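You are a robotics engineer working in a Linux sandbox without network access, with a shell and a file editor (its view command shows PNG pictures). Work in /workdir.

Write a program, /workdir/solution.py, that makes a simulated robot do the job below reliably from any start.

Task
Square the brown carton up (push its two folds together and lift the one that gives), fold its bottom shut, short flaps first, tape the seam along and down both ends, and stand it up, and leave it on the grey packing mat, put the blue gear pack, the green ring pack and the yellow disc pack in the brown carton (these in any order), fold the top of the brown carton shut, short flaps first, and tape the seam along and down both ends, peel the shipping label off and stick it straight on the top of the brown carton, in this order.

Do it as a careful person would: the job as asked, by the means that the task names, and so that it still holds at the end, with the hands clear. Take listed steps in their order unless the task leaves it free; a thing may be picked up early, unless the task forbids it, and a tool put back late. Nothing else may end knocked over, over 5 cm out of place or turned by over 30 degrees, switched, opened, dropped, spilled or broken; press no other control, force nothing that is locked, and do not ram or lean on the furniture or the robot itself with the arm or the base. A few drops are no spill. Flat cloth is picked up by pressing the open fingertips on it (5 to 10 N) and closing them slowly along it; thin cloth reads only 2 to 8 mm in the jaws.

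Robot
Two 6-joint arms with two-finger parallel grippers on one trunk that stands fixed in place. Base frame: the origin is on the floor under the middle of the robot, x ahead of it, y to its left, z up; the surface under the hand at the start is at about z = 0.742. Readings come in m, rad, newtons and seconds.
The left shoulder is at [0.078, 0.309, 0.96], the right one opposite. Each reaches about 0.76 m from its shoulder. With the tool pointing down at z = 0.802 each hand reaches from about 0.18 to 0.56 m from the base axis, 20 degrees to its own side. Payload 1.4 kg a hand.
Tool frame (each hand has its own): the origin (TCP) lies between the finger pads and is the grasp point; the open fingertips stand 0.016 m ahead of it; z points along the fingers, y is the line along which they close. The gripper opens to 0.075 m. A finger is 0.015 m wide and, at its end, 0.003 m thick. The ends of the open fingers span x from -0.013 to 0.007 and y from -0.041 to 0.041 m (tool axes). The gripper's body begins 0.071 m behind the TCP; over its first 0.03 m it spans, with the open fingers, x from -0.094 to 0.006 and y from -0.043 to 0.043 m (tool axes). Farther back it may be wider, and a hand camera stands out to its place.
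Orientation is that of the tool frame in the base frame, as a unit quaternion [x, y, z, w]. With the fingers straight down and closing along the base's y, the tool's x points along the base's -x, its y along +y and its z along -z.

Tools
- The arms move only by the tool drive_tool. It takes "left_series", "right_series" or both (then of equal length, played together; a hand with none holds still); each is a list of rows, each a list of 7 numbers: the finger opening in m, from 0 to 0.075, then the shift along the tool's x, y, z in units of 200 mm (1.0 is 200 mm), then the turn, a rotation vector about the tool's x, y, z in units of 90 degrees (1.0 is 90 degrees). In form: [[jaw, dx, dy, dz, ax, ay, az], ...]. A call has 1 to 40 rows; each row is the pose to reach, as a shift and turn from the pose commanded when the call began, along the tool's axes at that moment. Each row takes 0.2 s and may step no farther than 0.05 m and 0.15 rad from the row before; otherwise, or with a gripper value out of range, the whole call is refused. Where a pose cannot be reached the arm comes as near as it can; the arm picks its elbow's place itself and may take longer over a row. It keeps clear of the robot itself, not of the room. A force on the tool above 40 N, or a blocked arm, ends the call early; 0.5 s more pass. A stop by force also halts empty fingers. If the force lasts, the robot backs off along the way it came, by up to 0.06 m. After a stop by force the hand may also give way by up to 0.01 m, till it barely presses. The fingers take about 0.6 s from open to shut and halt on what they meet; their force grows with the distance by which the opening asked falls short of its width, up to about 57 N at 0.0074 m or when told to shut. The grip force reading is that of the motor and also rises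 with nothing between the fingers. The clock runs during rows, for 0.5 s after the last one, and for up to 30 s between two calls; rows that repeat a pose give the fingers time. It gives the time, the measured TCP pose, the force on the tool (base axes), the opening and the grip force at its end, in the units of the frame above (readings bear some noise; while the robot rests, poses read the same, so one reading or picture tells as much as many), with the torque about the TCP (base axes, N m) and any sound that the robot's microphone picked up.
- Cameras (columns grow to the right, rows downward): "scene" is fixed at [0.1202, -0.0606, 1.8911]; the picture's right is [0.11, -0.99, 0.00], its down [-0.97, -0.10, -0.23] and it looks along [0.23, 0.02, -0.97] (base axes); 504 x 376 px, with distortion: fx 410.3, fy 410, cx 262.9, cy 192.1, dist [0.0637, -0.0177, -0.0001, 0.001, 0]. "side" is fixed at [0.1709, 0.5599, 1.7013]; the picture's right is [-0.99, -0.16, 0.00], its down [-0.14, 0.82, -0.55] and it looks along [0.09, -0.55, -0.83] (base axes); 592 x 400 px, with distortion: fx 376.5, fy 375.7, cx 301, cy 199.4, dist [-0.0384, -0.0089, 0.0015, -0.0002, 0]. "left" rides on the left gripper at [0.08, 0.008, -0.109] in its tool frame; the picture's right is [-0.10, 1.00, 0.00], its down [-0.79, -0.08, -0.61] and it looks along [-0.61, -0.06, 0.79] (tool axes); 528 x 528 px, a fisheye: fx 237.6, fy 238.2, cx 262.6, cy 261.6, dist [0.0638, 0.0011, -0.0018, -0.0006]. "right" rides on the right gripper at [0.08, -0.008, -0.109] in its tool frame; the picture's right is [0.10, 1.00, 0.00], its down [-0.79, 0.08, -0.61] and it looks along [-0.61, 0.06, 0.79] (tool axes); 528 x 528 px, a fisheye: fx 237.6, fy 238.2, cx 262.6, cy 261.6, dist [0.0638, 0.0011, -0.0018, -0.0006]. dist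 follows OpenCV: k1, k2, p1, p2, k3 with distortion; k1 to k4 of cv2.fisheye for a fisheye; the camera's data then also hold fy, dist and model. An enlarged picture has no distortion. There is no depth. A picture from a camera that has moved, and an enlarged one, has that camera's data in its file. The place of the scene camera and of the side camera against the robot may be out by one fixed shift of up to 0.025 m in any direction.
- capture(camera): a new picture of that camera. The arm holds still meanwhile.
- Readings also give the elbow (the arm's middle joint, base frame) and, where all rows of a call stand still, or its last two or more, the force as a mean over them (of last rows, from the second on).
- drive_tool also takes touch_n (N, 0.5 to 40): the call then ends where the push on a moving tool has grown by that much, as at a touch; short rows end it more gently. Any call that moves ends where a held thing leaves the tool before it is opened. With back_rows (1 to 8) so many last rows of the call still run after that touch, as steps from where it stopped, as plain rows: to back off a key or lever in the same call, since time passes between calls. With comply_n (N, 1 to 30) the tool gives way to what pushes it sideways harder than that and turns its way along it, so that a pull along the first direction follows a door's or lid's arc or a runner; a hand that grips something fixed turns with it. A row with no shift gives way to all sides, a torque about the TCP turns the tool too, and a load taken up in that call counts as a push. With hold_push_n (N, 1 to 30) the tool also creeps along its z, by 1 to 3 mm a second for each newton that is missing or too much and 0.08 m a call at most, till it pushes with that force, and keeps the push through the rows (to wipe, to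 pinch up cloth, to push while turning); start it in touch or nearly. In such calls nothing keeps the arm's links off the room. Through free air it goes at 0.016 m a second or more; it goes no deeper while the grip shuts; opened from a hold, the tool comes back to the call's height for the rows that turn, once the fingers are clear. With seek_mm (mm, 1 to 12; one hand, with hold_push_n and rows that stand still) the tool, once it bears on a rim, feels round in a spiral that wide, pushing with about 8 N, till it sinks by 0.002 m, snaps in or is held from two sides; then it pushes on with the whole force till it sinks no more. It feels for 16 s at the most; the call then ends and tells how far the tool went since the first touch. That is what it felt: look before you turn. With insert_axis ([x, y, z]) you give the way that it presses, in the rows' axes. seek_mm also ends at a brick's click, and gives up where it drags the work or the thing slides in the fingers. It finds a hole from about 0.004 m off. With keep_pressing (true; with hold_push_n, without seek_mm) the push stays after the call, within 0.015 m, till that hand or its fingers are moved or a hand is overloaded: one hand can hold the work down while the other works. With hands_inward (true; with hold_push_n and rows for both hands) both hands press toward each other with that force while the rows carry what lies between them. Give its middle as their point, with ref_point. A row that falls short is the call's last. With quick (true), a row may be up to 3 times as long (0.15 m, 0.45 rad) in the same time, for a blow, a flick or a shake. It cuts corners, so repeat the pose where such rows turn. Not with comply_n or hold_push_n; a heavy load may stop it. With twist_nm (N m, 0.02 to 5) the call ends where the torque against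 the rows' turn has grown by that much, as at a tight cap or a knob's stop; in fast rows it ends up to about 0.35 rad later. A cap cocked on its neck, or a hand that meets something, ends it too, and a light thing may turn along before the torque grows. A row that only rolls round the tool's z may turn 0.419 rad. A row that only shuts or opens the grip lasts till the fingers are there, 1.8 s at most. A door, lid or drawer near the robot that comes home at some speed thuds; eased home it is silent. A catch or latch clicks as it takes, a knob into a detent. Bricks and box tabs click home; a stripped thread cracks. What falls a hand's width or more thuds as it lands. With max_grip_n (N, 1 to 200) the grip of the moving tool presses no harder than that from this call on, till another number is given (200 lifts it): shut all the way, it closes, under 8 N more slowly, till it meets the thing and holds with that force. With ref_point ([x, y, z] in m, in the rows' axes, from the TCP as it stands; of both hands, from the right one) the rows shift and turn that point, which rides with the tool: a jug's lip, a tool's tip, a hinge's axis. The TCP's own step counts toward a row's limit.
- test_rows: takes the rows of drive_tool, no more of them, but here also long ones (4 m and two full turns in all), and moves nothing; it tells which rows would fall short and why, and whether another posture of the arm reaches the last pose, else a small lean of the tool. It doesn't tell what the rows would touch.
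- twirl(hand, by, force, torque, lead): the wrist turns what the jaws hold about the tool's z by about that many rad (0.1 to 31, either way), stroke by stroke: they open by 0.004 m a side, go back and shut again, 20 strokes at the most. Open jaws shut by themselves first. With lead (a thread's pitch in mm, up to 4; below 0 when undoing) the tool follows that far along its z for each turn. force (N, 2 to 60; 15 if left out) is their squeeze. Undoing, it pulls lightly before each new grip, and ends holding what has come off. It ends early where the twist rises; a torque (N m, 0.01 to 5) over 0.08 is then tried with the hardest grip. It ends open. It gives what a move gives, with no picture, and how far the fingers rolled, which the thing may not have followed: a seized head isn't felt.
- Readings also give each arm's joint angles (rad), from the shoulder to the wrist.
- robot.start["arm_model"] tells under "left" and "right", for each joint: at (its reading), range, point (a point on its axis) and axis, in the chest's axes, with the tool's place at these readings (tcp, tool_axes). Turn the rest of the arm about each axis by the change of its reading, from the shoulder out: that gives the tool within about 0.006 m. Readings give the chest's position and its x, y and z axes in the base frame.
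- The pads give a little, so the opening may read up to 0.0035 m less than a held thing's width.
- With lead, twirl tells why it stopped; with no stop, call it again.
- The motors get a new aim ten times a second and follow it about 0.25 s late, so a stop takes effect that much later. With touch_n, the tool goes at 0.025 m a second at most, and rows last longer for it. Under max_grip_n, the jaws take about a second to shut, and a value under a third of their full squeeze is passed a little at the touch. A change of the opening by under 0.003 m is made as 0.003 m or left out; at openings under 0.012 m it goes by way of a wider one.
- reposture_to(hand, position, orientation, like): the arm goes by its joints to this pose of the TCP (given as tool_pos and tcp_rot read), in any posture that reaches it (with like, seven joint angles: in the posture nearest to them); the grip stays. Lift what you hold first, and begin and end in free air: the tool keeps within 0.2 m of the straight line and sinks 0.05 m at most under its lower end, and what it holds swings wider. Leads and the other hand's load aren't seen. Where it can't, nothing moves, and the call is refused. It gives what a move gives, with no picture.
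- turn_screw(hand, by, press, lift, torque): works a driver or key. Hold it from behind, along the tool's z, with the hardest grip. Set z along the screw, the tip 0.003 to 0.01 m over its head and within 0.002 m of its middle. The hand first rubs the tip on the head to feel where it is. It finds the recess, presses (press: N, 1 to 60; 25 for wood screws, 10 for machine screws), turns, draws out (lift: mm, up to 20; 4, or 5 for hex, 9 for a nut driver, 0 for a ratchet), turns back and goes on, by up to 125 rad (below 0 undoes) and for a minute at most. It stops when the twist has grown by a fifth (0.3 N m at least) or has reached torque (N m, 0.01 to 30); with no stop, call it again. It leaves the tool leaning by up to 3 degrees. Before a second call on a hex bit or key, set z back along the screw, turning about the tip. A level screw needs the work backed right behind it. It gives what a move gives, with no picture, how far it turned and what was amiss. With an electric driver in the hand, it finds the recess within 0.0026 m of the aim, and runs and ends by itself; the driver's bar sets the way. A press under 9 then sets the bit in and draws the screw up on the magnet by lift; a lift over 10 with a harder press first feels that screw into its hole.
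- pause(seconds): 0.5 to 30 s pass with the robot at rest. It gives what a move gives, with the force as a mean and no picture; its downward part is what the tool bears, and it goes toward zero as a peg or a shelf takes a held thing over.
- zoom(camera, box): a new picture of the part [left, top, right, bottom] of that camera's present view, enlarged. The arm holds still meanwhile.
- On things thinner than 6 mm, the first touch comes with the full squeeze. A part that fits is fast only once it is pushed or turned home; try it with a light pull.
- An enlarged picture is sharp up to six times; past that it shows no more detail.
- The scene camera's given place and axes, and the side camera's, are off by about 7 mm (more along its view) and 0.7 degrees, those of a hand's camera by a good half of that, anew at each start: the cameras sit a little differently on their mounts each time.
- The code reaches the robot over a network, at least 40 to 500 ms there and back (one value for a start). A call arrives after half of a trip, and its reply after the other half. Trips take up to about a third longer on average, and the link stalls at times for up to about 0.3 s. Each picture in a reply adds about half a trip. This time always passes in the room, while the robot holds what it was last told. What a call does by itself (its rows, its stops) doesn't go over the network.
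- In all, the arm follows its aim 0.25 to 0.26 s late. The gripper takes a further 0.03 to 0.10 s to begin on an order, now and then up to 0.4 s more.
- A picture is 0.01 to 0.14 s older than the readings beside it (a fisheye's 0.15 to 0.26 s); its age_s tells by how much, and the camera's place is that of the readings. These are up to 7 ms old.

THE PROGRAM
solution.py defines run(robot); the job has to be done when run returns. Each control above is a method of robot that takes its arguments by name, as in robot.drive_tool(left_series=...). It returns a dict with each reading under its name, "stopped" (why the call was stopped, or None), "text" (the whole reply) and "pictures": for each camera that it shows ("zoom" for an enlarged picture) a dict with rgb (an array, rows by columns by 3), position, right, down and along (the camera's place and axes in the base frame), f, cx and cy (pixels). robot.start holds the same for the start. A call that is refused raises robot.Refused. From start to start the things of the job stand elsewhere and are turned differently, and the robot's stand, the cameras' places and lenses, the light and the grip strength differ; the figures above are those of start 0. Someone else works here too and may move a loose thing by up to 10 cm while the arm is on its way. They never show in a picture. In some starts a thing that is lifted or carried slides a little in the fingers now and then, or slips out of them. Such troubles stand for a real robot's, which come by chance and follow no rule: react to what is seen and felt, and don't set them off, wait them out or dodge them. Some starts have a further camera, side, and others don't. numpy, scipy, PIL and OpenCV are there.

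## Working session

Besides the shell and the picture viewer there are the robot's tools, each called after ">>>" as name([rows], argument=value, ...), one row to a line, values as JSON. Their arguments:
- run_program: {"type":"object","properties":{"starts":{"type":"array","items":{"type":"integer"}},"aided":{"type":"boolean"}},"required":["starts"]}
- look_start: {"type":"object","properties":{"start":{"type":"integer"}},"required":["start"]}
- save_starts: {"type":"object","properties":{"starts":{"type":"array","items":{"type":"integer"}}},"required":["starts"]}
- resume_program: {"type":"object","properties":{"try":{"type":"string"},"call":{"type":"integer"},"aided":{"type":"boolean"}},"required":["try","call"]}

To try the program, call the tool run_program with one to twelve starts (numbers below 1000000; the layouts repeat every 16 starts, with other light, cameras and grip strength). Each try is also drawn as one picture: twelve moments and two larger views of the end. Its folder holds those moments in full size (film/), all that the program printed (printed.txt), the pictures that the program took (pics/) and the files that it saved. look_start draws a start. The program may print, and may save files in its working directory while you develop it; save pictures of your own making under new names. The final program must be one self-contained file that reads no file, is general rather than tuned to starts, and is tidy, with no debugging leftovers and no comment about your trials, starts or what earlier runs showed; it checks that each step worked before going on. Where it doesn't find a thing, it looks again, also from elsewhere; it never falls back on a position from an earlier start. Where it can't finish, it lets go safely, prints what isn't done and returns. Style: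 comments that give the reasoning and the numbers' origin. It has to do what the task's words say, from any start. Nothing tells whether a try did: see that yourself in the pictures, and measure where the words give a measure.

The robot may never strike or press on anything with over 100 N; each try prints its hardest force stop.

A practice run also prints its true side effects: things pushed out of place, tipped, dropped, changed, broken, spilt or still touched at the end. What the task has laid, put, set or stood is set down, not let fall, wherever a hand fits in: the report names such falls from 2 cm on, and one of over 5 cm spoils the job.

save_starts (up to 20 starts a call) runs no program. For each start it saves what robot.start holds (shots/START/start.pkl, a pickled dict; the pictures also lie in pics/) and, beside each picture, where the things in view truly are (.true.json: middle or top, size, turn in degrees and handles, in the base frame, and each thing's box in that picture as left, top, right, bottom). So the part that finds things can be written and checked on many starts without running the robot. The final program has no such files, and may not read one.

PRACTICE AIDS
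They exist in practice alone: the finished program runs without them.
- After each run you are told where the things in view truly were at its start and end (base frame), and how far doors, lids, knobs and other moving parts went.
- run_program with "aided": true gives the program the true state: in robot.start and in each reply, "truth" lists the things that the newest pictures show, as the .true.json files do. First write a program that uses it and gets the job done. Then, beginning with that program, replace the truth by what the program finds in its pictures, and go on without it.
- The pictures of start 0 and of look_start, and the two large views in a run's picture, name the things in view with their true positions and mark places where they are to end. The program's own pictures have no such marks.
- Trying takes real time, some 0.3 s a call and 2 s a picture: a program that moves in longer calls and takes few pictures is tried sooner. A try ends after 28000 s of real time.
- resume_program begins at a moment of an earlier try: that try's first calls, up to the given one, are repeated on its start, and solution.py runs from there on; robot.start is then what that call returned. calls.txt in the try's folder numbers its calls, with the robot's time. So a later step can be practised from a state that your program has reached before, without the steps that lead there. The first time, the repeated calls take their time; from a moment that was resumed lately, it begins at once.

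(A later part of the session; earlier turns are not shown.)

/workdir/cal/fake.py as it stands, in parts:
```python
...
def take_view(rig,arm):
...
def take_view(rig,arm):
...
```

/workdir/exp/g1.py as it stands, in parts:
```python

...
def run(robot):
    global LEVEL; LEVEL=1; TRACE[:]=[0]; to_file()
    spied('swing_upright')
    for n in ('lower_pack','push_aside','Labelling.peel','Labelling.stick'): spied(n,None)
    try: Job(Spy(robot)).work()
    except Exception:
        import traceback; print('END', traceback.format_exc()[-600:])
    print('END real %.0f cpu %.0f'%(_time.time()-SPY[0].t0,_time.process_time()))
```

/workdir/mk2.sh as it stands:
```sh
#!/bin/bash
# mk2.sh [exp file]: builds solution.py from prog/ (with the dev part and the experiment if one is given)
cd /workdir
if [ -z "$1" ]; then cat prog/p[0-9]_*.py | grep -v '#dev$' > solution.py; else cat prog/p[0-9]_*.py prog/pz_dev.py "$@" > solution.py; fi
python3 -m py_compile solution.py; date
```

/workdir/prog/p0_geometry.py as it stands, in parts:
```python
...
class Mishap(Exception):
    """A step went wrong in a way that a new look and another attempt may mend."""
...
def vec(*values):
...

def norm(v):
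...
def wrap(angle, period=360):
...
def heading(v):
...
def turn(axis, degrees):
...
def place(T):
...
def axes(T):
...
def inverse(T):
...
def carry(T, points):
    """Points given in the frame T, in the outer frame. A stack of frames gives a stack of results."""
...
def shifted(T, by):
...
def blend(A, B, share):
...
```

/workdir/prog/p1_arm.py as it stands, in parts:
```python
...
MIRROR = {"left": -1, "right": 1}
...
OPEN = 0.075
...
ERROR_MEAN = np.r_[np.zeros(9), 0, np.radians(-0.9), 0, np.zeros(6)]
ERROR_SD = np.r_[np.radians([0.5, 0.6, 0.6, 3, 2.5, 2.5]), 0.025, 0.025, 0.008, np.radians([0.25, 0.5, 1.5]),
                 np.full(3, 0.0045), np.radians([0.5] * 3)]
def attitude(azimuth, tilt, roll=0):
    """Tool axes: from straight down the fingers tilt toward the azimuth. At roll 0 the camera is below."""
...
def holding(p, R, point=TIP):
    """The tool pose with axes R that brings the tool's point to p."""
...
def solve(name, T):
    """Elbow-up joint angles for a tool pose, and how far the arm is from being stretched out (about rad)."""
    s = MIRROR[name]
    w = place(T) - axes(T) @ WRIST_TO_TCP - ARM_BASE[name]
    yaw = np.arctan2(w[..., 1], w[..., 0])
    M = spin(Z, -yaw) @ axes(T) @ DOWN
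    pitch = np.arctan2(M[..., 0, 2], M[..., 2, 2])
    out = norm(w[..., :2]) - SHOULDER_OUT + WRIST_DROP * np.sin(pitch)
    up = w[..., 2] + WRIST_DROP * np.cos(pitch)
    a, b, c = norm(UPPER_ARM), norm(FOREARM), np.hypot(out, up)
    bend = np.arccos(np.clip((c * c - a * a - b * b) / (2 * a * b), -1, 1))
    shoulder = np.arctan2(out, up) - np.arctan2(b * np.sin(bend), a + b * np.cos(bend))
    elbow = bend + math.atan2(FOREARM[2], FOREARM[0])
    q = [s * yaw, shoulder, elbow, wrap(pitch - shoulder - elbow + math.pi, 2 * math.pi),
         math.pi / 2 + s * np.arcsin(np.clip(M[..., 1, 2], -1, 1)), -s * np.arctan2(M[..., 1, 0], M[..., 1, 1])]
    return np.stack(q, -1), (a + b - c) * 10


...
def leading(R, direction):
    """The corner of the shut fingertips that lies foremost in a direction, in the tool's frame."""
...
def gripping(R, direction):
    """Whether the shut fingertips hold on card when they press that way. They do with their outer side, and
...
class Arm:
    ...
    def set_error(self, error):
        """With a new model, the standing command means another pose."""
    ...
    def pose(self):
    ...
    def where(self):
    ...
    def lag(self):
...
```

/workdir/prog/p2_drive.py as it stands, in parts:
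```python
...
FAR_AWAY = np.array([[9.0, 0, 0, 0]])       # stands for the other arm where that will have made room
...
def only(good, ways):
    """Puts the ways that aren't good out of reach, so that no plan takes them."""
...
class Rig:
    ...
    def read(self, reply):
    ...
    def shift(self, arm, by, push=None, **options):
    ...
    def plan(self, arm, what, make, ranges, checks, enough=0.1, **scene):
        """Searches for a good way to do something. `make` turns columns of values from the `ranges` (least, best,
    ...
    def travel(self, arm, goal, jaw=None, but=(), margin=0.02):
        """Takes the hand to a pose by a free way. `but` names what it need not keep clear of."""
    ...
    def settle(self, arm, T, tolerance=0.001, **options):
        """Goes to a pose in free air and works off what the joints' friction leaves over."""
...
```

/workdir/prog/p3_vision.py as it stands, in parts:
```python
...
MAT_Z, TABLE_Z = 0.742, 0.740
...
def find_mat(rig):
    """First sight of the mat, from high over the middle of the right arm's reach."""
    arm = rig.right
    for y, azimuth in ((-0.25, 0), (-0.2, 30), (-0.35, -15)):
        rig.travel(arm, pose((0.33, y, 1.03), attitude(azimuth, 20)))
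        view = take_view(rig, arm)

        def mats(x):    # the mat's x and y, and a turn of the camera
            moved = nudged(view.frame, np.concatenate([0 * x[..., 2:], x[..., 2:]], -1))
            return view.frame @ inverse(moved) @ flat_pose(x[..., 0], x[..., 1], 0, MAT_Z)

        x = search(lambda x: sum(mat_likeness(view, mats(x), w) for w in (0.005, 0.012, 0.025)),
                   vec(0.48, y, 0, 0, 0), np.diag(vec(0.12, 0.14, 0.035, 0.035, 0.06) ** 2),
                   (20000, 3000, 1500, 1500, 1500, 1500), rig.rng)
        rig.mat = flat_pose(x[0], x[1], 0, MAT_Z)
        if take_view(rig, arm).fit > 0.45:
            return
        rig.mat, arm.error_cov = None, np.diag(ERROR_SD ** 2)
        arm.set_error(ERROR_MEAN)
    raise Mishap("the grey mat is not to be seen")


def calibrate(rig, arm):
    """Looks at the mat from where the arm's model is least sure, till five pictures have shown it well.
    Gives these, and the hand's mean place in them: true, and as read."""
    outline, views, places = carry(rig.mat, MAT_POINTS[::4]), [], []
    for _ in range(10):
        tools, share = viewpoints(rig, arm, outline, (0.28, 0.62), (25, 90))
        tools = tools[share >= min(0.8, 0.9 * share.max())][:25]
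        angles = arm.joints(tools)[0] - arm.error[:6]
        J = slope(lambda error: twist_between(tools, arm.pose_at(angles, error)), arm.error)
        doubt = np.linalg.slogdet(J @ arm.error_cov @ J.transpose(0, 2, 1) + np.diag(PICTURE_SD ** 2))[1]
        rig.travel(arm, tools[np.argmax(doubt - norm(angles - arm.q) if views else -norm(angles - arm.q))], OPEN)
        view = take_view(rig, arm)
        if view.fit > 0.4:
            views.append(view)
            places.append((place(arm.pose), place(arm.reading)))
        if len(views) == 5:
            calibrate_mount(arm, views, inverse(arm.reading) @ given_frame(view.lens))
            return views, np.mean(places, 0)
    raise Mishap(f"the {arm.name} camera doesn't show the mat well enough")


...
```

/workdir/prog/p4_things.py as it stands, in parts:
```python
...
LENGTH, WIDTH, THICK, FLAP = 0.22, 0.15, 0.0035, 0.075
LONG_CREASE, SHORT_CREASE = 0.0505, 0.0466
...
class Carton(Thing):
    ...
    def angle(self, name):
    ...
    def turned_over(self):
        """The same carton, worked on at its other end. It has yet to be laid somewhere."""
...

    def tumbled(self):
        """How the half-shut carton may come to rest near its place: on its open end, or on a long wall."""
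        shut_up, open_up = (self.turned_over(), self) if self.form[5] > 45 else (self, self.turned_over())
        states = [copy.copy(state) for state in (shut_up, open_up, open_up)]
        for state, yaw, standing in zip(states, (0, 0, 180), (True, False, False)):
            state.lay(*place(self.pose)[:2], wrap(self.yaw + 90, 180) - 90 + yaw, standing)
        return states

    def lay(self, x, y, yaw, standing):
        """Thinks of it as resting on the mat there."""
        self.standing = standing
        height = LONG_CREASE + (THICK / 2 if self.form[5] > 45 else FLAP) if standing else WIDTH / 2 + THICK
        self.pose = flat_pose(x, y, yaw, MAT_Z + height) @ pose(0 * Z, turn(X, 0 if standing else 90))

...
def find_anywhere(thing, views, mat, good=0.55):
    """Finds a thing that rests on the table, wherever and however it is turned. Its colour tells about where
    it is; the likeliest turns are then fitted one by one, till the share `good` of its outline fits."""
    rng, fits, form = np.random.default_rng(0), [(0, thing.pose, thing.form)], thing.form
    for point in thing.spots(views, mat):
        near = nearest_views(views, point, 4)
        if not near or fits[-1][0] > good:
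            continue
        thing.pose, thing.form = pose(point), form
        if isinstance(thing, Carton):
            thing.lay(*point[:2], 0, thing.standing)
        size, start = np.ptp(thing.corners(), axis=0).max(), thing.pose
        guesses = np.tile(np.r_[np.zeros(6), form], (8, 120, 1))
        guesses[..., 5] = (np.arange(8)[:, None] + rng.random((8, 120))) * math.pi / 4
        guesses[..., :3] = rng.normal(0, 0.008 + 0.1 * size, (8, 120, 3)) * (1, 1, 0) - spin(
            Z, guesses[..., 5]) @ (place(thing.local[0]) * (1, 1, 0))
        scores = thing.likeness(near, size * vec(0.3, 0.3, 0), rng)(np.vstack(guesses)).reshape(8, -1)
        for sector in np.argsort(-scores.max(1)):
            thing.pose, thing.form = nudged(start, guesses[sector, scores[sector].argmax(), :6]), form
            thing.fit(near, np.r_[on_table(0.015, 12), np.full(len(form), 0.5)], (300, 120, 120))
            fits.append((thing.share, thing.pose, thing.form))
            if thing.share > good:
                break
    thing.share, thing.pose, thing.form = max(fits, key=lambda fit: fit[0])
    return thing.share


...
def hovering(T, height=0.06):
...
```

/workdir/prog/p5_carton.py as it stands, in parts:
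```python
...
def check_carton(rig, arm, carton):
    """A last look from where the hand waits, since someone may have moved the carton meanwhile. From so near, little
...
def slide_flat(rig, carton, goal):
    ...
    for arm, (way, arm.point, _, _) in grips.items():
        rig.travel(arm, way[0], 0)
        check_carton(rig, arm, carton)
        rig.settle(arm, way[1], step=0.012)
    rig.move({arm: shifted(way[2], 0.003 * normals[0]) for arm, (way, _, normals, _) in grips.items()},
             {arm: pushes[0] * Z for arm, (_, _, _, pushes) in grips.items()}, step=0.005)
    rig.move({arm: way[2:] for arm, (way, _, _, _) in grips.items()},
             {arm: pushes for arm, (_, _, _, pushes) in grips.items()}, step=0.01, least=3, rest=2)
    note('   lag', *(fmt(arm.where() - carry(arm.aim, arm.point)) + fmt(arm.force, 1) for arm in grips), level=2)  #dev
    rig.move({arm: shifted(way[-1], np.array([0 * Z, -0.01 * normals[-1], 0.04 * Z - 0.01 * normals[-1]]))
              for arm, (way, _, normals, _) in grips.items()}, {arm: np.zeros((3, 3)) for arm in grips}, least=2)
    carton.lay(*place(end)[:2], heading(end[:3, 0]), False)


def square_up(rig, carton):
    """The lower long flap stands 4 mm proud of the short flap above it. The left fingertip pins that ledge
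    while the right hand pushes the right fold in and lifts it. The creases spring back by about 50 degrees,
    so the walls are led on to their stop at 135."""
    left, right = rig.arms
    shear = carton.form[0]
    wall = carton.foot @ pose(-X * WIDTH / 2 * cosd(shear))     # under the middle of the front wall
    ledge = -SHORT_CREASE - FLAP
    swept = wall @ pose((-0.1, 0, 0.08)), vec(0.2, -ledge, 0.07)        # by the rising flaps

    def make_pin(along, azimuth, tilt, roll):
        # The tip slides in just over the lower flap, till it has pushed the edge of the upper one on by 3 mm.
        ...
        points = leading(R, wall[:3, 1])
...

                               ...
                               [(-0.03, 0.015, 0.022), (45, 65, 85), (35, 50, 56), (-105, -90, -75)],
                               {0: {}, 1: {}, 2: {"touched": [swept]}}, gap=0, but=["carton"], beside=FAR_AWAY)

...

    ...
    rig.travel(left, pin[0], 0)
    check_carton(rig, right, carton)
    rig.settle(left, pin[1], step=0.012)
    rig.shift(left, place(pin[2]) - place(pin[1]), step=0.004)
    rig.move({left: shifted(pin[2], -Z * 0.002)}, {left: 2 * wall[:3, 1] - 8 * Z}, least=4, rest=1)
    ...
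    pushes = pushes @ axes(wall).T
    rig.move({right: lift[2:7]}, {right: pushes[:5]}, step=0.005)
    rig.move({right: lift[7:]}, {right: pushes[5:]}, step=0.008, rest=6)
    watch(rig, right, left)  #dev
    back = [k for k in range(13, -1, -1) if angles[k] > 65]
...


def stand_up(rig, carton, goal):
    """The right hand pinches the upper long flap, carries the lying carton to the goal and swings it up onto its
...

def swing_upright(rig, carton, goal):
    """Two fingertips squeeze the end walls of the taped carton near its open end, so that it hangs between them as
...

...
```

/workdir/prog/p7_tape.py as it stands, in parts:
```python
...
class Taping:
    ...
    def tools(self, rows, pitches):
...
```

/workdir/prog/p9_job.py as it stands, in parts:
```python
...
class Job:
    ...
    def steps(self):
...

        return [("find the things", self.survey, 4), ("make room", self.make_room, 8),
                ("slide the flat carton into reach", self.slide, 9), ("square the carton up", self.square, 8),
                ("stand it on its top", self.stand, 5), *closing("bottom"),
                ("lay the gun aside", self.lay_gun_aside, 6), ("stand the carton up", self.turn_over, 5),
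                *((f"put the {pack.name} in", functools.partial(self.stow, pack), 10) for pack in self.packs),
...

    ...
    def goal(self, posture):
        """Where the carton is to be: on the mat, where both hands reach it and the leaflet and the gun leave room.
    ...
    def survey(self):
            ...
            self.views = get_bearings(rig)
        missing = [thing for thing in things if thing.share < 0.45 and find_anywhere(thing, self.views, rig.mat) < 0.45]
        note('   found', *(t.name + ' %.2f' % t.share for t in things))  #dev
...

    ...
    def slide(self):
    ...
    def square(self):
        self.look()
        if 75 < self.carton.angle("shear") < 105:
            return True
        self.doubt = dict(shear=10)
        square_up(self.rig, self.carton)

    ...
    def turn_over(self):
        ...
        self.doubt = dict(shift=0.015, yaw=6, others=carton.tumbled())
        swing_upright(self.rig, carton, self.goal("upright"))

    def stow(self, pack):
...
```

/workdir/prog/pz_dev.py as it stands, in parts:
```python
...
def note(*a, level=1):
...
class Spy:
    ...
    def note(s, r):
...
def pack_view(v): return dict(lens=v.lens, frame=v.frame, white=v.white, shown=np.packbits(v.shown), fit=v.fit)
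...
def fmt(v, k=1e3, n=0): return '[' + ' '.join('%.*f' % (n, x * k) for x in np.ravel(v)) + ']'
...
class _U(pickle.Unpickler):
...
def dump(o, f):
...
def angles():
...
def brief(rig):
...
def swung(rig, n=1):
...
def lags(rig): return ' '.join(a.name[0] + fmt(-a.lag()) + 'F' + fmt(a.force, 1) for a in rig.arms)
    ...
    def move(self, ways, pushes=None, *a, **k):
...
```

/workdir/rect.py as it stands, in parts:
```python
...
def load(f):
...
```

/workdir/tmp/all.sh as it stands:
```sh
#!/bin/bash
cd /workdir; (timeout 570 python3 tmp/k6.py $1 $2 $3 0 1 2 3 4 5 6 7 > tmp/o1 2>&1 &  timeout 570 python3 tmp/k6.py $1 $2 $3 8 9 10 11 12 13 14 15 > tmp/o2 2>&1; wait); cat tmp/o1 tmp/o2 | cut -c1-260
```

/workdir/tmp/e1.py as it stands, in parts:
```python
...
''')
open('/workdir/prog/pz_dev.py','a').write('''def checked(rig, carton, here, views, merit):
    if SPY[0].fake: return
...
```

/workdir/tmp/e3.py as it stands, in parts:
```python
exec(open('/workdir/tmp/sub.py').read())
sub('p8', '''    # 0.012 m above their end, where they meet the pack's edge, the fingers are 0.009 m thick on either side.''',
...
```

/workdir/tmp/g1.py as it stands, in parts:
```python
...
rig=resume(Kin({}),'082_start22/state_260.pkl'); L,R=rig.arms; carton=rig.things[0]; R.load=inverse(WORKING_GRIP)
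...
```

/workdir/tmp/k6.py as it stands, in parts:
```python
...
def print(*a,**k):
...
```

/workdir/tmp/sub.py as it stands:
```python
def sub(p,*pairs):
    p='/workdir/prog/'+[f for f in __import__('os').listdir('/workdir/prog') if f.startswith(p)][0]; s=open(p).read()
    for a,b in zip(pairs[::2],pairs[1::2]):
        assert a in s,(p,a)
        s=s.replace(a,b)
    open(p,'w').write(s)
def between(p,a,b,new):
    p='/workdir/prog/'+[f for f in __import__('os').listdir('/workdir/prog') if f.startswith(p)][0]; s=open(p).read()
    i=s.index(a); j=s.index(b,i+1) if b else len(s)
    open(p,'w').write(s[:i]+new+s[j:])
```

View /workdir/tmp/a.png

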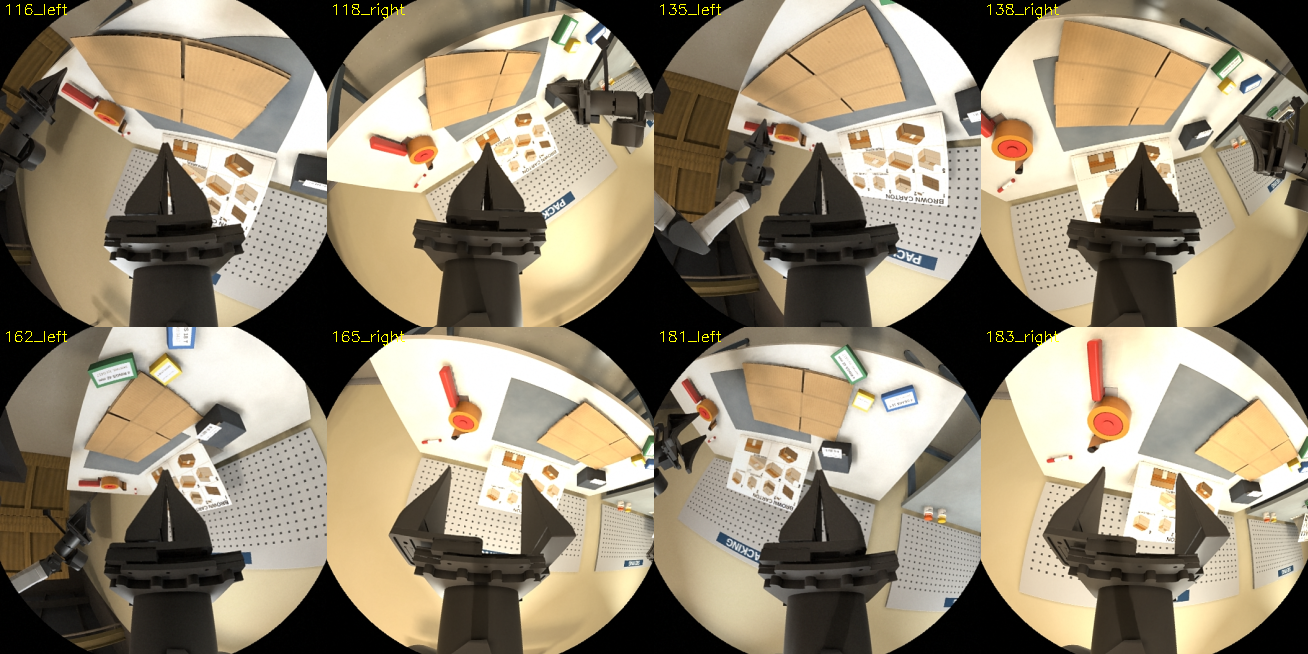

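```bash
cd /workdir; grep -h "err" runs/102_start20/log.txt | head -3; python3 - <<'E'
import json,glob
for f in glob.glob('/workdir/shots/0/pics/*scene*.true.json'):
    d=json.load(open(f))
    for t in (d if isinstance(d,list) else d.get('things',d)):
        if 'carton' in t['name']: print(t['name'],t.get('centre'),t.get('size'))
E
```

```text
      err [0.7 -0.8 0.7] 0.2 bbf=0 fbf=0 lbf=0 rbf=-0 btf=0 ftf=0 ltf=0 rtf=-0 bw=178 lw=2 rw=2
      err [0.9 -2.6 1.4] 0.7 bbf=0 fbf=0 lbf=0 rbf=-0 btf=0 ftf=0 ltf=0 rtf=-0 bw=178 lw=2 rw=2
      err [0.4 -3.0 1.6] 0.4 bbf=0 fbf=0 lbf=0 rbf=-0 btf=0 ftf=0 ltf=0 rtf=-0 bw=178 lw=2 rw=2
brown carton [0.372, -0.163, 0.744] [0.22, 0.101, 0.004]
brown carton inside None [0.208, 0.138]
brown carton back wall [0.335, -0.309, 0.753] None
brown carton back bottom flap [0.249, -0.287, 0.753] None
brown carton front bottom flap [0.285, -0.141, 0.744] None
brown carton left wall [0.38, -0.129, 0.75] None
brown carton left bottom flap [0.298, -0.108, 0.75] None
brown carton back top flap [0.421, -0.33, 0.753] None
brown carton front top flap [0.458, -0.185, 0.744] None
brown carton left top flap [0.463, -0.15, 0.75] None
```

```bash
cd /workdir; cat > tmp/s.py <<'E'
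exec(open('/workdir/tmp/sub.py').read())
sub('p1',"return np.stack(q, -1), (a + b - c) * 10","return np.stack(q, -1), (a + b - c - 0.005) * 10")
sub('p1','''"""Elbow-up joint angles for a tool pose, and how far the arm is from being stretched out (about rad)."""''','''"""Elbow-up joint angles for a tool pose, and how far (about rad) the arm is from being all but stretched out.
    In the last 5 mm, the joints' friction reads as a force of 40 N."""''')
sub('p3','''        rig.travel(arm, tools[np.argmax(doubt - norm(angles - arm.q) if views else -norm(angles - arm.q))], OPEN)
''','''        with contextlib.suppress(Mishap):       # any place on the way will do, too
            rig.travel(arm, tools[np.argmax(doubt * bool(views) - norm(angles - arm.q))], OPEN)
''')
sub('p3','''        rig.mat, arm.error_cov = None, np.diag(ERROR_SD ** 2)
        arm.set_error(ERROR_MEAN)
''','')
sub('p3','''        rig.travel(arm, pose((0.33, y, 1.03), attitude(azimuth, 20)))
''','''        rig.mat = None
        for each in rig.arms:
            each.error_cov = np.diag(ERROR_SD ** 2)
            each.set_error(ERROR_MEAN)
        rig.travel(arm, pose((0.33, y, 1.03), attitude(azimuth, 20)))
''')
sub('p9','thing.share < 0.45 and find_anywhere(thing, self.views, rig.mat) < 0.45','thing.share < 0.42 and find_anywhere(thing, self.views, rig.mat) < 0.42')
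sub('p9','self.survey, 4)','self.survey, 6)')
sub('p4','''    rng, fits, form = np.random.default_rng(0), [(0, thing.pose, thing.form)], thing.form
''','''    rng, fits, form = np.random.default_rng(0), [(0, thing.pose, thing.form)], thing.form
    # The carton's ends look much alike, so once it is known it isn't thought to have swapped them.
    yaw, span = (thing.yaw, math.pi) if isinstance(thing, Carton) and thing.pose is not None else (0, 2 * math.pi)
''')
sub('p4',"thing.lay(*point[:2], 0, thing.standing)","thing.lay(*point[:2], yaw, thing.standing)")
sub('p4',"guesses[..., 5] = (np.arange(8)[:, None] + rng.random((8, 120))) * math.pi / 4","guesses[..., 5] = (np.arange(-4, 4)[:, None] + rng.random((8, 120))) * span / 8")
between('p4','    def tumbled(self):','    def lay(','''    def tumbled(self):
        """How the half-shut carton may come to rest near its place: on either end, or on a long wall."""
        shut_up, open_up = (self.turned_over(), self) if self.form[5] > 45 else (self, self.turned_over())
        states = [copy.copy(state) for state in (shut_up, open_up, open_up, open_up)]
        for state, yaw, standing in zip(states, (0, 0, 0, 180), (True, True, False, False)):
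            state.lay(*place(self.pose)[:2], wrap(self.yaw + 90, 180) - 90 + yaw, standing)
        return states

''')
between('p5','def swing_upright',None,'''def roll_over(rig, carton, goal):
    """Two fingertips squeeze the end walls of the half-shut carton at its centre of mass, 0.012 m toward its open
    end. They lift it and turn a quarter turn with it, its top away from the robot; their pads' friction is enough to
    take it along."""
    axle = pose(carry(carton.pose, (0.012 if carton.form[5] > 45 else -0.012) * Z), turn(Z, wrap(carton.yaw + 90, 180) - 90))
    lifted = 0.15       # the flaps' corners swing on 0.138 m
    landed = WIDTH / 2 + THICK if carton.standing else LONG_CREASE + FLAP - 0.012
    shares = np.linspace(0, 1, 5)
    frames = (blend(pose(np.r_[place(axle)[:2], MAT_Z + lifted], axes(axle)), hovering(goal, lifted), shares[:, None])
              @ pose(0 * Z, turn(X, -90 * shares)))
    frames = np.array([axle, *frames, hovering(frames[-1], landed - lifted - 0.004)])

    def grip(arm):
        inward = -MIRROR[arm.name] * X
        walls, normals = frames @ pose(-inward * (LENGTH / 2 + THICK)), axes(frames) @ inward
        first, last = (shifted(walls[k], 0.02 * Z - 0.03 * normals[k]) for k in (0, -1))
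        track = np.array([first, *walls, last])

        def make(ahead, tilt, roll):
            R = turn(X, ahead) @ attitude(heading(inward), tilt, roll)
            points = leading(R, inward)
            return only(gripping(R, inward) & (inward @ R[..., 2].T > 0.55), track @ holding(0 * Z, R, points)[:, None]), points

        checks = {k: {"touched": [(frames[np.clip(k - 1, 0, 6)], vec(LENGTH / 2 + THICK, 0.125, 0.125))]}
                  for k in (0, 1, 2, 4, 6, 7, 8)}
        return *rig.plan(arm, "roll the carton over", make, [(20, 65, 110), (33, 42, 50), (-180, 180)], checks,
                         gap=0, but=["carton"], beside=FAR_AWAY), normals

    def lead(part, squeeze, **options):
        rig.move({arm: way[1:-1][part] for arm, (way, _, _) in grips.items()},
                 {arm: squeeze * (inward[part] + 0.1 * Z) for arm, (_, _, inward) in grips.items()}, **options)
        swung(rig)  #dev
        # Without the carton between them, the soft arms close in by 0.03 m.
        return norm(rig.left.where() - rig.right.where()) > LENGTH - 0.01

    grips = {arm: grip(arm) for arm in rig.arms}
    for arm, (way, arm.point, inward) in grips.items():
        rig.travel(arm, way[0], 0)
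        check_carton(rig, arm, carton)
        rig.settle(arm, shifted(way[1], -0.008 * inward[0]), 0.002, step=0.012)
    lead(0, 1, step=0.004)
    held = (lead(0, 6, least=3, rest=1) and lead(1, 6, step=0.008) and lead(slice(2, 6), 6, least=5, rest=1)
            and lead(6, 6, step=0.006, rest=2))
    rig.move({arm: arm.aim for arm in grips}, dict.fromkeys(grips, 0 * Z), least=3)
    rig.move({arm: shifted(arm.aim, place(way[-1]) - place(way[-2])) for arm, (way, _, _) in grips.items()}, step=0.01)
    vars(carton).update(vars(carton.tumbled()[2 if carton.standing else 0]))
    carton.lay(*place(goal)[:2], heading(goal[:3, 0]), carton.standing)
    if not held:
        raise Mishap("the carton has slipped")
''')
sub('p9','''        swing_upright(self.rig, carton, self.goal("upright"))
''','''        if carton.pose[0, 2] < -0.6:        # its open end faces the robot
            stand_up(self.rig, carton, self.goal("upright"))
        else:
            roll_over(self.rig, carton, self.goal("bottom up"))
''')
sub('p9','self.turn_over, 5)','self.turn_over, 9)')
sub('p9','''        if 75 < self.carton.angle("shear") < 105:
            return True
        self.doubt = dict(shear=10)
''','''        shear = self.carton.angle("shear")
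        if shear > 75:
            return True
        if shear < 15 and self.fussy and not self.slide():
            return False
        self.doubt = dict(shear=10, others=[copy.copy(self.carton)])
''')
# slide: work off the lag
sub('p5','''    note('   lag', *(fmt(arm.where() - carry(arm.aim, arm.point)) + fmt(arm.force, 1) for arm in grips), level=2)  #dev
''','''    for _ in range(2):      # friction holds the soft arms back along the carton's edges
        along = np.cross(Z, grips[rig.left][2][-1])
        behind = {arm: along * (along @ (carry(way[-1], arm.point) - arm.where())) for arm, (way, _, _, _) in grips.items()}
        note('   lag', *(fmt(b) + fmt(-arm.lag()) + fmt(arm.force, 1) for arm, b in behind.items()))  #dev
        if max(map(norm, behind.values())) > 0.004:
            rig.move({arm: shifted(arm.aim, lag) for arm, lag in behind.items()}, step=0.005, rest=1)
''')
sub('p5','''    rig.move({arm: shifted(way[-1], np.array([0 * Z, -0.01''','''    rig.move({arm: shifted(way[-1], np.array([0 * Z, -0.01''')
sub('p5','''{0: {}, 1: {}, 2: {"touched": [swept]}}, gap=0''','''{0: {}, 1: {}, 2: {"touched": [swept]}}, 0, gap=0''')
sub('p5','''    check_carton(rig, right, carton)
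    rig.settle(left, pin[1], step=0.012)
''','''    for arm in right, left:
        check_carton(rig, arm, carton)
    rig.settle(left, pin[1], step=0.012)
''')
sub('p5','''    rig.move({right: lift[2:7]}, {right: pushes[:5]}, step=0.005)
    rig.move({right: lift[7:]}, {right: pushes[5:]}, step=0.008, rest=6)
''','''    pinned(rig, carton, wall, 0)  #dev
    rig.move({right: lift[2:6]}, {right: pushes[:4]}, step=0.005, rest=1)
    pinned(rig, carton, wall, angles[3])  #dev
    rig.move({right: lift[6:]}, {right: pushes[4:]}, step=0.008, rest=6)
''')
sub('p5','''    ledge = -SHORT_CREASE - FLAP
''','''    ledge = -SHORT_CREASE - FLAP
    ledge -= SPOIL[0]  #dev
''')
open('/workdir/prog/pz_dev.py','a').write('''SPOIL = [0]
def pinned(rig, carton, wall, angle):
    if SPY[0].fake: return
    views = [take_view(rig, a) for a in rig.arms[:1 + (angle > 0)]]
    dump(dict(views=[pack_view(v) for v in views], thing=carton, wall=wall, angle=angle, truth=SPY[0].truth, mat=rig.mat), 'pin_%d.pkl' % SPY[0].n)
    print('    pin', SPY[0].n, '%.0f' % angle, fmt(carry(inverse(wall), rig.left.where()), n=1), lags(rig), brief(rig))
    if angle > 0 and SPOIL[0]:
        SPOIL[0] = 0; T = rig.right.aim; rig.move({rig.right: shifted(T, -.06 * Z + .01 * wall[:3, 0])}, {rig.right: 0 * Z}, step=.008); rig.shift(rig.right, .04 * wall[:3, 0]); raise Mishap('spoilt')
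''')
E
python3 tmp/s.py; sed -i "s/spied('swing_upright')/spied('roll_over')/" exp/g1.py; ./mk2.sh exp/g1.py; tmp/all.sh 0 2 4
```

```text
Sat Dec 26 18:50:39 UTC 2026
0 [440 -165 867] 1:[1.00] 3:[1.00 1.00] 4:[0.44 0.73] 5:[0.73] 3s
1 [440 -210 867] 1:[] 3:[-0.04 0.54 1.00] 4:[0.96 1.00] 5:[0.59] 2s
2 [440 -210 867] 1:[1.00] 3:[0.95 -0.58 0.93 1.00] 4:[0.47 0.72] 5:[0.52] 4s
3 [440 -165 867] 1:[] 3:[-0.17 1.00 1.00] 4:[0.99 1.00] 5:[1.00] 2s
4 [445 -165 867] 1:[1.00] 3:[-5.71 -3.30 -8.63 -1.34 -10.17 -3.55 -3.84 -7.40 0.19 1.00 -1.32 0.72 1.00] 4:[1.00 1.00] 5:[0.99] 2s
5 [440 -260 867] 1:[-3.51 1.00] 3:[0.73 1.00] 4:[1.00 1.00] 5:[0.67] 2s
6 [440 -165 867] 1:[] 3:[1.00 0.61 -1.34 -0.08 -1.61 0.04 -5.84 -0.22 -0.11 -2.41 0.20 0.71 0.42 1.00] 4:[0.46 0.63] 5:[0.80] 4s
7 [445 -210 867] 1:[1.00] 3:[0.80 -0.11 0.82 0.65] 4:[1.00 1.00] 5:[0.82] 2s
8 [440 -165 867] 1:[] 3:[0.58 0.97] 4:[0.48 0.55] 5:[0.97] 4s
9 [440 -165 867] 1:[] 3:[-0.24 0.09 -1.72 1.00 1.00] 4:[1.00 1.00] 5:[0.94] 2s
10 [440 -165 867] 1:[] 3:[1.00 -0.56 1.00 1.00] 4:[0.96 1.00] 5:[1.00] 2s
11 [440 -165 867] 1:[1.00] 3:[0.04 0.61 1.00] 4:[0.97 1.00] 5:[0.85] 3s
12 [440 -165 867] 1:[1.00] 3:[0.95 0.71] 4:[0.98 1.00] 5:[0.82] 2s
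13 [440 -165 867] 1:[] 3:[1.00 1.00] 4:[1.00 1.00] 5:[0.85] 2s
14 [440 -210 867] 1:[] 3:[0.67 -1.76 0.95 0.90] 4:[0.47 0.72] 5:[0.59] 3s
15 [440 -165 867] 1:[] 3:[0.77 1.00] 4:[0.44 0.71] 5:[0.81] 3s
```

```bash
cd /workdir; cat > tmp/k7.py <<'E'
s=open('/workdir/tmp/k6.py').read()
exec(s)
E
tmp/all.sh 1 11 11; cat prog/p7_tape.py
```

```text
   plan r roll the carton over 0.01 [84 34 -124] 6:j4+
0 [440 -165 867] 1:[1.00] the right hand has no room to roll the carton over 1s
   plan r roll the carton over -0.49 [85 36 -88] 6:j4+
1 [440 -210 867] 1:[] the right hand has no room to roll the carton over 0s
   plan r roll the carton over -0.48 [86 34 -114] 6:j4+
2 [440 -210 867] 1:[1.00] the right hand has no room to roll the carton over 1s
   plan r roll the carton over -0.02 [84 34 -113] 6:j4+
3 [440 -165 867] 1:[] the right hand has no room to roll the carton over 0s
   plan r roll the carton over -0.05 [84 34 -123] 6:j4+
4 [445 -165 867] 1:[1.00] the right hand has no room to roll the carton over 1s
   plan l bring the blue pack -3.51 [1 60 1 1 261] 2:reach
   plan r roll the carton over -0.55 [83 40 111] 1:j6+ 2:j6+ 6:j4+
5 [440 -260 867] 1:[-3.51 1.00] the right hand has no room to roll the carton over 1s
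   plan r roll the carton over -0.04 [84 36 -118] 6:j4+
6 [440 -165 867] 1:[] the right hand has no room to roll the carton over 0s
   plan r roll the carton over -0.48 [85 34 -90] 6:j4+
7 [445 -210 867] 1:[1.00] the right hand has no room to roll the carton over 1s
   plan r roll the carton over -0.04 [84 36 -118] 6:j4+
8 [440 -165 867] 1:[] the right hand has no room to roll the carton over 1s
   plan r roll the carton over -0.05 [84 35 -123] 6:j4+
9 [440 -165 867] 1:[] the right hand has no room to roll the carton over 0s
   plan r roll the carton over -0.02 [84 34 -113] 6:j4+
10 [440 -165 867] 1:[] the right hand has no room to roll the carton over 0s
   plan r roll the carton over -0.04 [84 36 -121] 6:j4+
11 [440 -165 867] 1:[1.00] the right hand has no room to roll the carton over 1s
   plan r roll the carton over -0.03 [84 35 -115] 6:j4+
12 [440 -165 867] 1:[1.00] the right hand has no room to roll the carton over 1s
   plan r roll the carton over -0.02 [84 34 -113] 6:j4+
13 [440 -165 867] 1:[] the right hand has no room to roll the carton over 0s
   plan r roll the carton over -0.47 [86 34 -119] 6:j4+
14 [440 -210 867] 1:[] the right hand has no room to roll the carton over 0s
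   plan r roll the carton over -0.02 [84 34 -113] 6:j4+
15 [440 -165 867] 1:[] the right hand has no room to roll the carton over 0s


# ---------------------------------------------------------------------------------------------------------
# The tape gun. It is drawn from right to left, with the right hand pointing forward and its camera on the side
# of the roll. The wrist can't take the gun that way as it lies at first, so it is turned on the table before.
# ---------------------------------------------------------------------------------------------------------
HANDLE_WIDTH, HANDLE_OPENING, ROLLER_RADIUS = 0.022, 0.06, 0.012
WORKING_GRIP = holding(vec(-0.045, HANDLE[1], -0.018), attitude(0, 10, 180))        # in the gun's frame


def carrying_grip(tilt):
    return holding(vec(-0.06, HANDLE[1], -0.018), attitude(0, tilt))


def can_take_gun(rig, gun):
    grip = gun.pose @ WORKING_GRIP
    return rig.freedom(rig.right, np.array([grip, hovering(grip)]), HANDLE_OPENING, but=["gun"], beside=FAR_AWAY).min() > 0.4


def move_gun(rig, gun, home, to_home):
    """Carries the gun home, or to a place near its home at which the working grip can be taken."""
    arm = rig.right

    def make(x, y, yaw, tilt):
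        goals = flat_pose(home[0, 3] + x, home[1, 3] + y, heading(home[:3, 0]) + yaw, gun.rest_z)
        grips = carrying_grip(tilt)
        way = np.stack([gun.pose @ grips, goals @ grips, goals @ (grips if to_home else WORKING_GRIP)], 1)
        # The gun itself has to lie clear of the rest, with its roll on the table and off the mat.
        rolls = carry(inverse(rig.mat), carry(goals, ROLL))
        gap = np.min([box_gaps(carry_spheres(goals, gun.spheres), box).min(1) for box in rig.obstacles(["gun", "table"])], 0)
        good = to_home | (gap > 0.03) & (rolls[:, 0] > -0.15) & (rolls[:, 1] < -MAT_HALF[1] - 0.06)
        return only(good, np.concatenate([way, hovering(way)], 1)), goals

    ranges = [(-0.15, -0.02, 0.02), (-0.04, 0, 0.06), (15, 40, 80)]
    ranges = [(-0.012, 0, 0.012), (-0.012, 0, 0.012), (-8, 0, 8)] if to_home else ranges
    way, goal = rig.plan(arm, "move the gun", make, ranges + [(0, 20, 45)], dict.fromkeys(range(6), {}),
                         gap=HANDLE_OPENING, but=["gun"], beside=FAR_AWAY)
    pick_up(rig, arm, gun, way[0], HANDLE_OPENING, HANDLE_WIDTH)
    rig.move({arm: hovering(goal, 0.035) @ inverse(arm.load)}, step=0.015)
    set_down(rig, arm, goal, HANDLE_OPENING)


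class Taping:
    """The plan to lay one strip: up the right wall, along the seam and down the left wall. Places are those of the
    roller's axis, along the carton and up from its top. The gun's pitch is 0 with its handle level and ahead of
    the roller; the normals are the angles of the taped surface, from 0 at the right wall to 180 at the left one."""
    TAIL = 0.056

    def __init__(self, rig, carton, light):
        self.rig, self.carton, self.arm, self.light = rig, carton, rig.right, light
        self.top = carton.pose @ pose(Z * (LONG_CREASE + THICK / 2))
        self.lead = np.zeros(3)     # by how much the aim leads the roller
        wall, on = LENGTH / 2 + THICK + ROLLER_RADIUS, ROLLER_RADIUS
        # Stretches of rows: along, up, the shares of the three pitches (first wall, top, last wall), normal, push.
        # The tape takes from 4 N on. The soft arm would shoot off a corner with that, so these are passed lightly.
        self.stretches = {
            "near": [(wall + 0.02, -self.TAIL, 1, 0, 0, 0, 0)],
            "wall": [(wall, up, 1, 0, 0, 0, 5.5) for up in (-self.TAIL, -0.04, -0.022, -0.009)],
            "corner": [(wall, -0.007, 1, 0, 0, 0, 0.5), (wall - 0.003, on, 0.9, 0.1, 0, 45, 0),
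                       (0.102, on + 0.002, 0.8, 0.2, 0, 90, 0)],
            "first": [(a, on, 1 - u, u, 0, 90, 7.5) for a, u in ((0.1, 0.2), (0.085, 0.4), (0.065, 0.65), (0.045, 0.85))],
            "seam": [(a, on, 0, 1, 0, 90, 7) for a in np.linspace(0.02, -0.08, 5)] + [(-0.1, on, 0, 1, 0, 90, 5.5)],
            "off": [(-0.106, on, 0, 1, 0, 90, 0.5), (-wall - 0.016, on, 0, 0.8, 0.2, 90, 0),
                    (-wall - 0.016, 0, 0, 0.3, 0.7, 135, 0), (-wall - 0.012, -0.011, 0, 0, 1, 180, 0)],
            "far": [(-wall, up, 0, 0, 1, 180, 5) for up in np.linspace(-0.011, -self.TAIL, 4)],
            "lift": [(-wall, -self.TAIL, 0, 0, 1, 180, 0), (-wall - 0.006, -self.TAIL - 0.006, 0, 0, 1, 180, 0)],
            # The roll keeps the blade from reaching the tape here. Drawn out by 0.095 m, the tape parts at the tail.
            "part": [(-wall - out, up - self.TAIL, 0, u, 1 - u, 180, 0) for out, up, u in (
                (0.04, 0, 0.2), (0.07, 0.015, 0.6), (0.09, 0.035, 1), (0.1, 0.06, 1), (0.1, 0.09, 1))]}
        # The flatter the gun stands at the last wall, the better; steeper, it leaves the left arm more room.
        options = list(itertools.product((0.3, 0.05), (-4, 2, 6, 10, 14), [True])) + [(0.05, -4, False)] * (not light)
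        self.keys, self.pitches, self.hold, self.far_hold = first_of(self.plan, options)

    def tools(self, rows, pitches):
        rows = np.array(rows, float)
        R = turn(Y, pitches @ rows[:, 2:5].T) @ turn(X, 90)
        return self.top @ holding(np.c_[rows[:, 0], 0 * rows[:, 0], rows[:, 1]], R, ROLLER) @ inverse(self.arm.load)

    def plan(self, option):
        """The gun's way, and the left hand's two holds beside it."""
        (enough, far, held), rig, shut = option, self.rig, self.carton.posed(front=90, back=90).boxes()
        rows = [self.stretches[name][-1] for name in ("near", "corner", "first", "seam", "off", "far", "part")]
        raised = FLAP * cosd(min(self.carton.angle("front"), self.carton.angle("back")))

        def make_draw(*pitches):
            return self.tools(rows, np.transpose(pitches)), np.transpose(pitches)

        def make_hold(along, azimuth, tilt):
            # The open fingers press a long flap each, near the left end.
            R = attitude(azimuth, tilt)
            way = self.top @ holding(np.outer(along, X), R, leading(R, -Z) * (1, 0, 1))
            return np.stack([hovering(way, raised + 0.02), way], 1), leading(R, -Z) * (1, 0, 1)

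        def make_far_hold(along, across, azimuth, tilt, roll):
            # The hand reaches over the right one and presses on the top, so that the carton stands the roller.
            R = attitude(azimuth, tilt, roll)
            way = self.top @ holding(np.c_[along, across, 0 * along], R, leading(R, -Z))
            return np.stack([hovering(way, 0.03), way], 1), leading(R, -Z)

        keys, pitches = rig.plan(self.arm, "draw the tape", make_draw, [(88, 100, 108), (50, 62, 75), far + vec(-4, 0, 3)],
                                 dict.fromkeys(range(7), {}), enough, but=["carton"], beside=FAR_AWAY, touched=shut)
        beside = self.arm.spheres(self.arm.joints(keys)[0])
        # The robot keeps the links apart by their commands, and that of the pressing left arm lies lower.
        beside[4:, HAND_SPHERES:ARM_SPHERES, 2] += 0.02 if self.light else 0.012
        far_hold = held and rig.plan(
            rig.left, "hold the carton", make_far_hold, [(-0.1, -0.04), (-0.066, 0.066), (-40, 50), (30, 75), (-70, 70)],
            {0: {}, 1: {}}, enough, gap=0, but=["carton"], beside=np.vstack(beside[4:6]), touched=shut[:4])
        hold = rig.plan(rig.left, "hold the flaps", make_hold, [(-0.09, -0.06, -0.04), (-20, 0, 35), (20, 35, 56)],
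                        {0: {"gap": OPEN}, 1: {"gap": 0.022, "beside": np.vstack(beside[:3])}}, enough,
                        but=["carton"], beside=beside[0], touched=shut)
        return keys, pitches, hold, far_hold

    def reach(self, row, tolerance=None, harder=0):
        """Draws the roller to a row, if need be again till it is within the tolerance. The arm is so soft that its
        push on the surface can be set outright, while along that the lag has to be worked off."""
        rig, arm, T = self.rig, self.arm, self.tools([row], self.pitches)[0]
        rig.heard, arm.point = [], carry(arm.load, ROLLER)
        normal = axes(self.top) @ turn(Y, -row[5]) @ X
        along = np.eye(3) - np.outer(normal, normal) * (row[6] > 0)
        for _ in range(4 if tolerance else 1):
            rig.move({arm: shifted(T, along @ self.lead)}, {arm: -(row[6] + harder) * normal}, step=0.008, least=2, rest=1)
            miss = along @ (carry(T, arm.point) - arm.where())
            self.lead = np.clip(along @ self.lead + 0.6 * miss, -0.03, 0.03)
            taped(rig, self, '%.1f' % (row[6] + harder), T)  #dev
            if norm(miss) < (tolerance or 0):
                break
        if norm(miss) > 0.045 and not rig.hears("snap"):
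            raise Mishap("the gun is caught")

    def roll(self, name, tolerance=0.012):
        """Goes through a stretch. Tape that takes is heard coming off the roll; where it isn't, the roller goes
        over that piece again, harder. Tells whether it took all along."""
        rows, taken = self.stretches[name], True
        for k, row in enumerate(rows):
            for harder in (0, 1.2, 2.4):
                if harder:
                    self.reach(rows[k - 1], 0.008, harder)
                self.reach(row, tolerance * (row is rows[-1]), harder)
                if k == 0 or row[6] < 4 or self.rig.hears("rip"):
                    break
                note('   no rip', name, k)  #dev
            else:
                taken = False
        return taken

    def begin(self):
        rig, carton, (left, right), (hold, point) = self.rig, self.carton, self.rig.arms, self.hold
        left.point = point
        rig.travel(right, self.keys[0])
        rig.travel(left, hold[0], OPEN)
        check_carton(rig, left, carton)
        rig.move({left: hovering(hold[1], 0.01)}, {left: left.bearable(-10 * Z)}, step=0.008)
        left.jaw = 0.022
        rig.move({left: hold[1]}, {left: left.bearable(-15 * Z)}, least=4, rest=2)
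        carton.form = carton.posed(front=90, back=90).form
        watch(rig, left)  #dev
        see_held(rig, right)
        self.roll("near", 0.004)
        if not self.roll("wall"):
            raise Mishap("the tape doesn't take")
        self.roll("corner", 0.004)
        self.roll("first")
        rig.move({left: [hold[1], hovering(hold[1], 0.015), hovering(hold[1], 0.02) @ pose(-0.03 * Z)]},
                 {left: np.zeros((3, 3))}, least=2)
        rig.park(left)

    def finish(self):
        rig, left = self.rig, self.rig.left
        self.roll("seam", 0.007)
        self.roll("off", 0.005)
        see_held(rig, self.arm)
        if self.far_hold:
            hold, left.point = self.far_hold
            rig.travel(left, hold[0], 0)
            rig.move({left: hold[1]}, step=0.01)
            rig.move({left: hold[1]}, {left: left.bearable(-(11 if self.light else 5) * Z)}, least=3, rest=1)
        self.roll("far", 0.008)

    def part(self):
        rig, left = self.rig, self.rig.left
        self.roll("lift")
        if self.far_hold:
            rig.move({left: self.far_hold[0][::-1]}, {left: np.zeros((2, 3))}, least=2)
            rig.park(left)
        for row in self.stretches["part"]:
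            self.reach(row)
            if rig.hears("snap"):
                break
```

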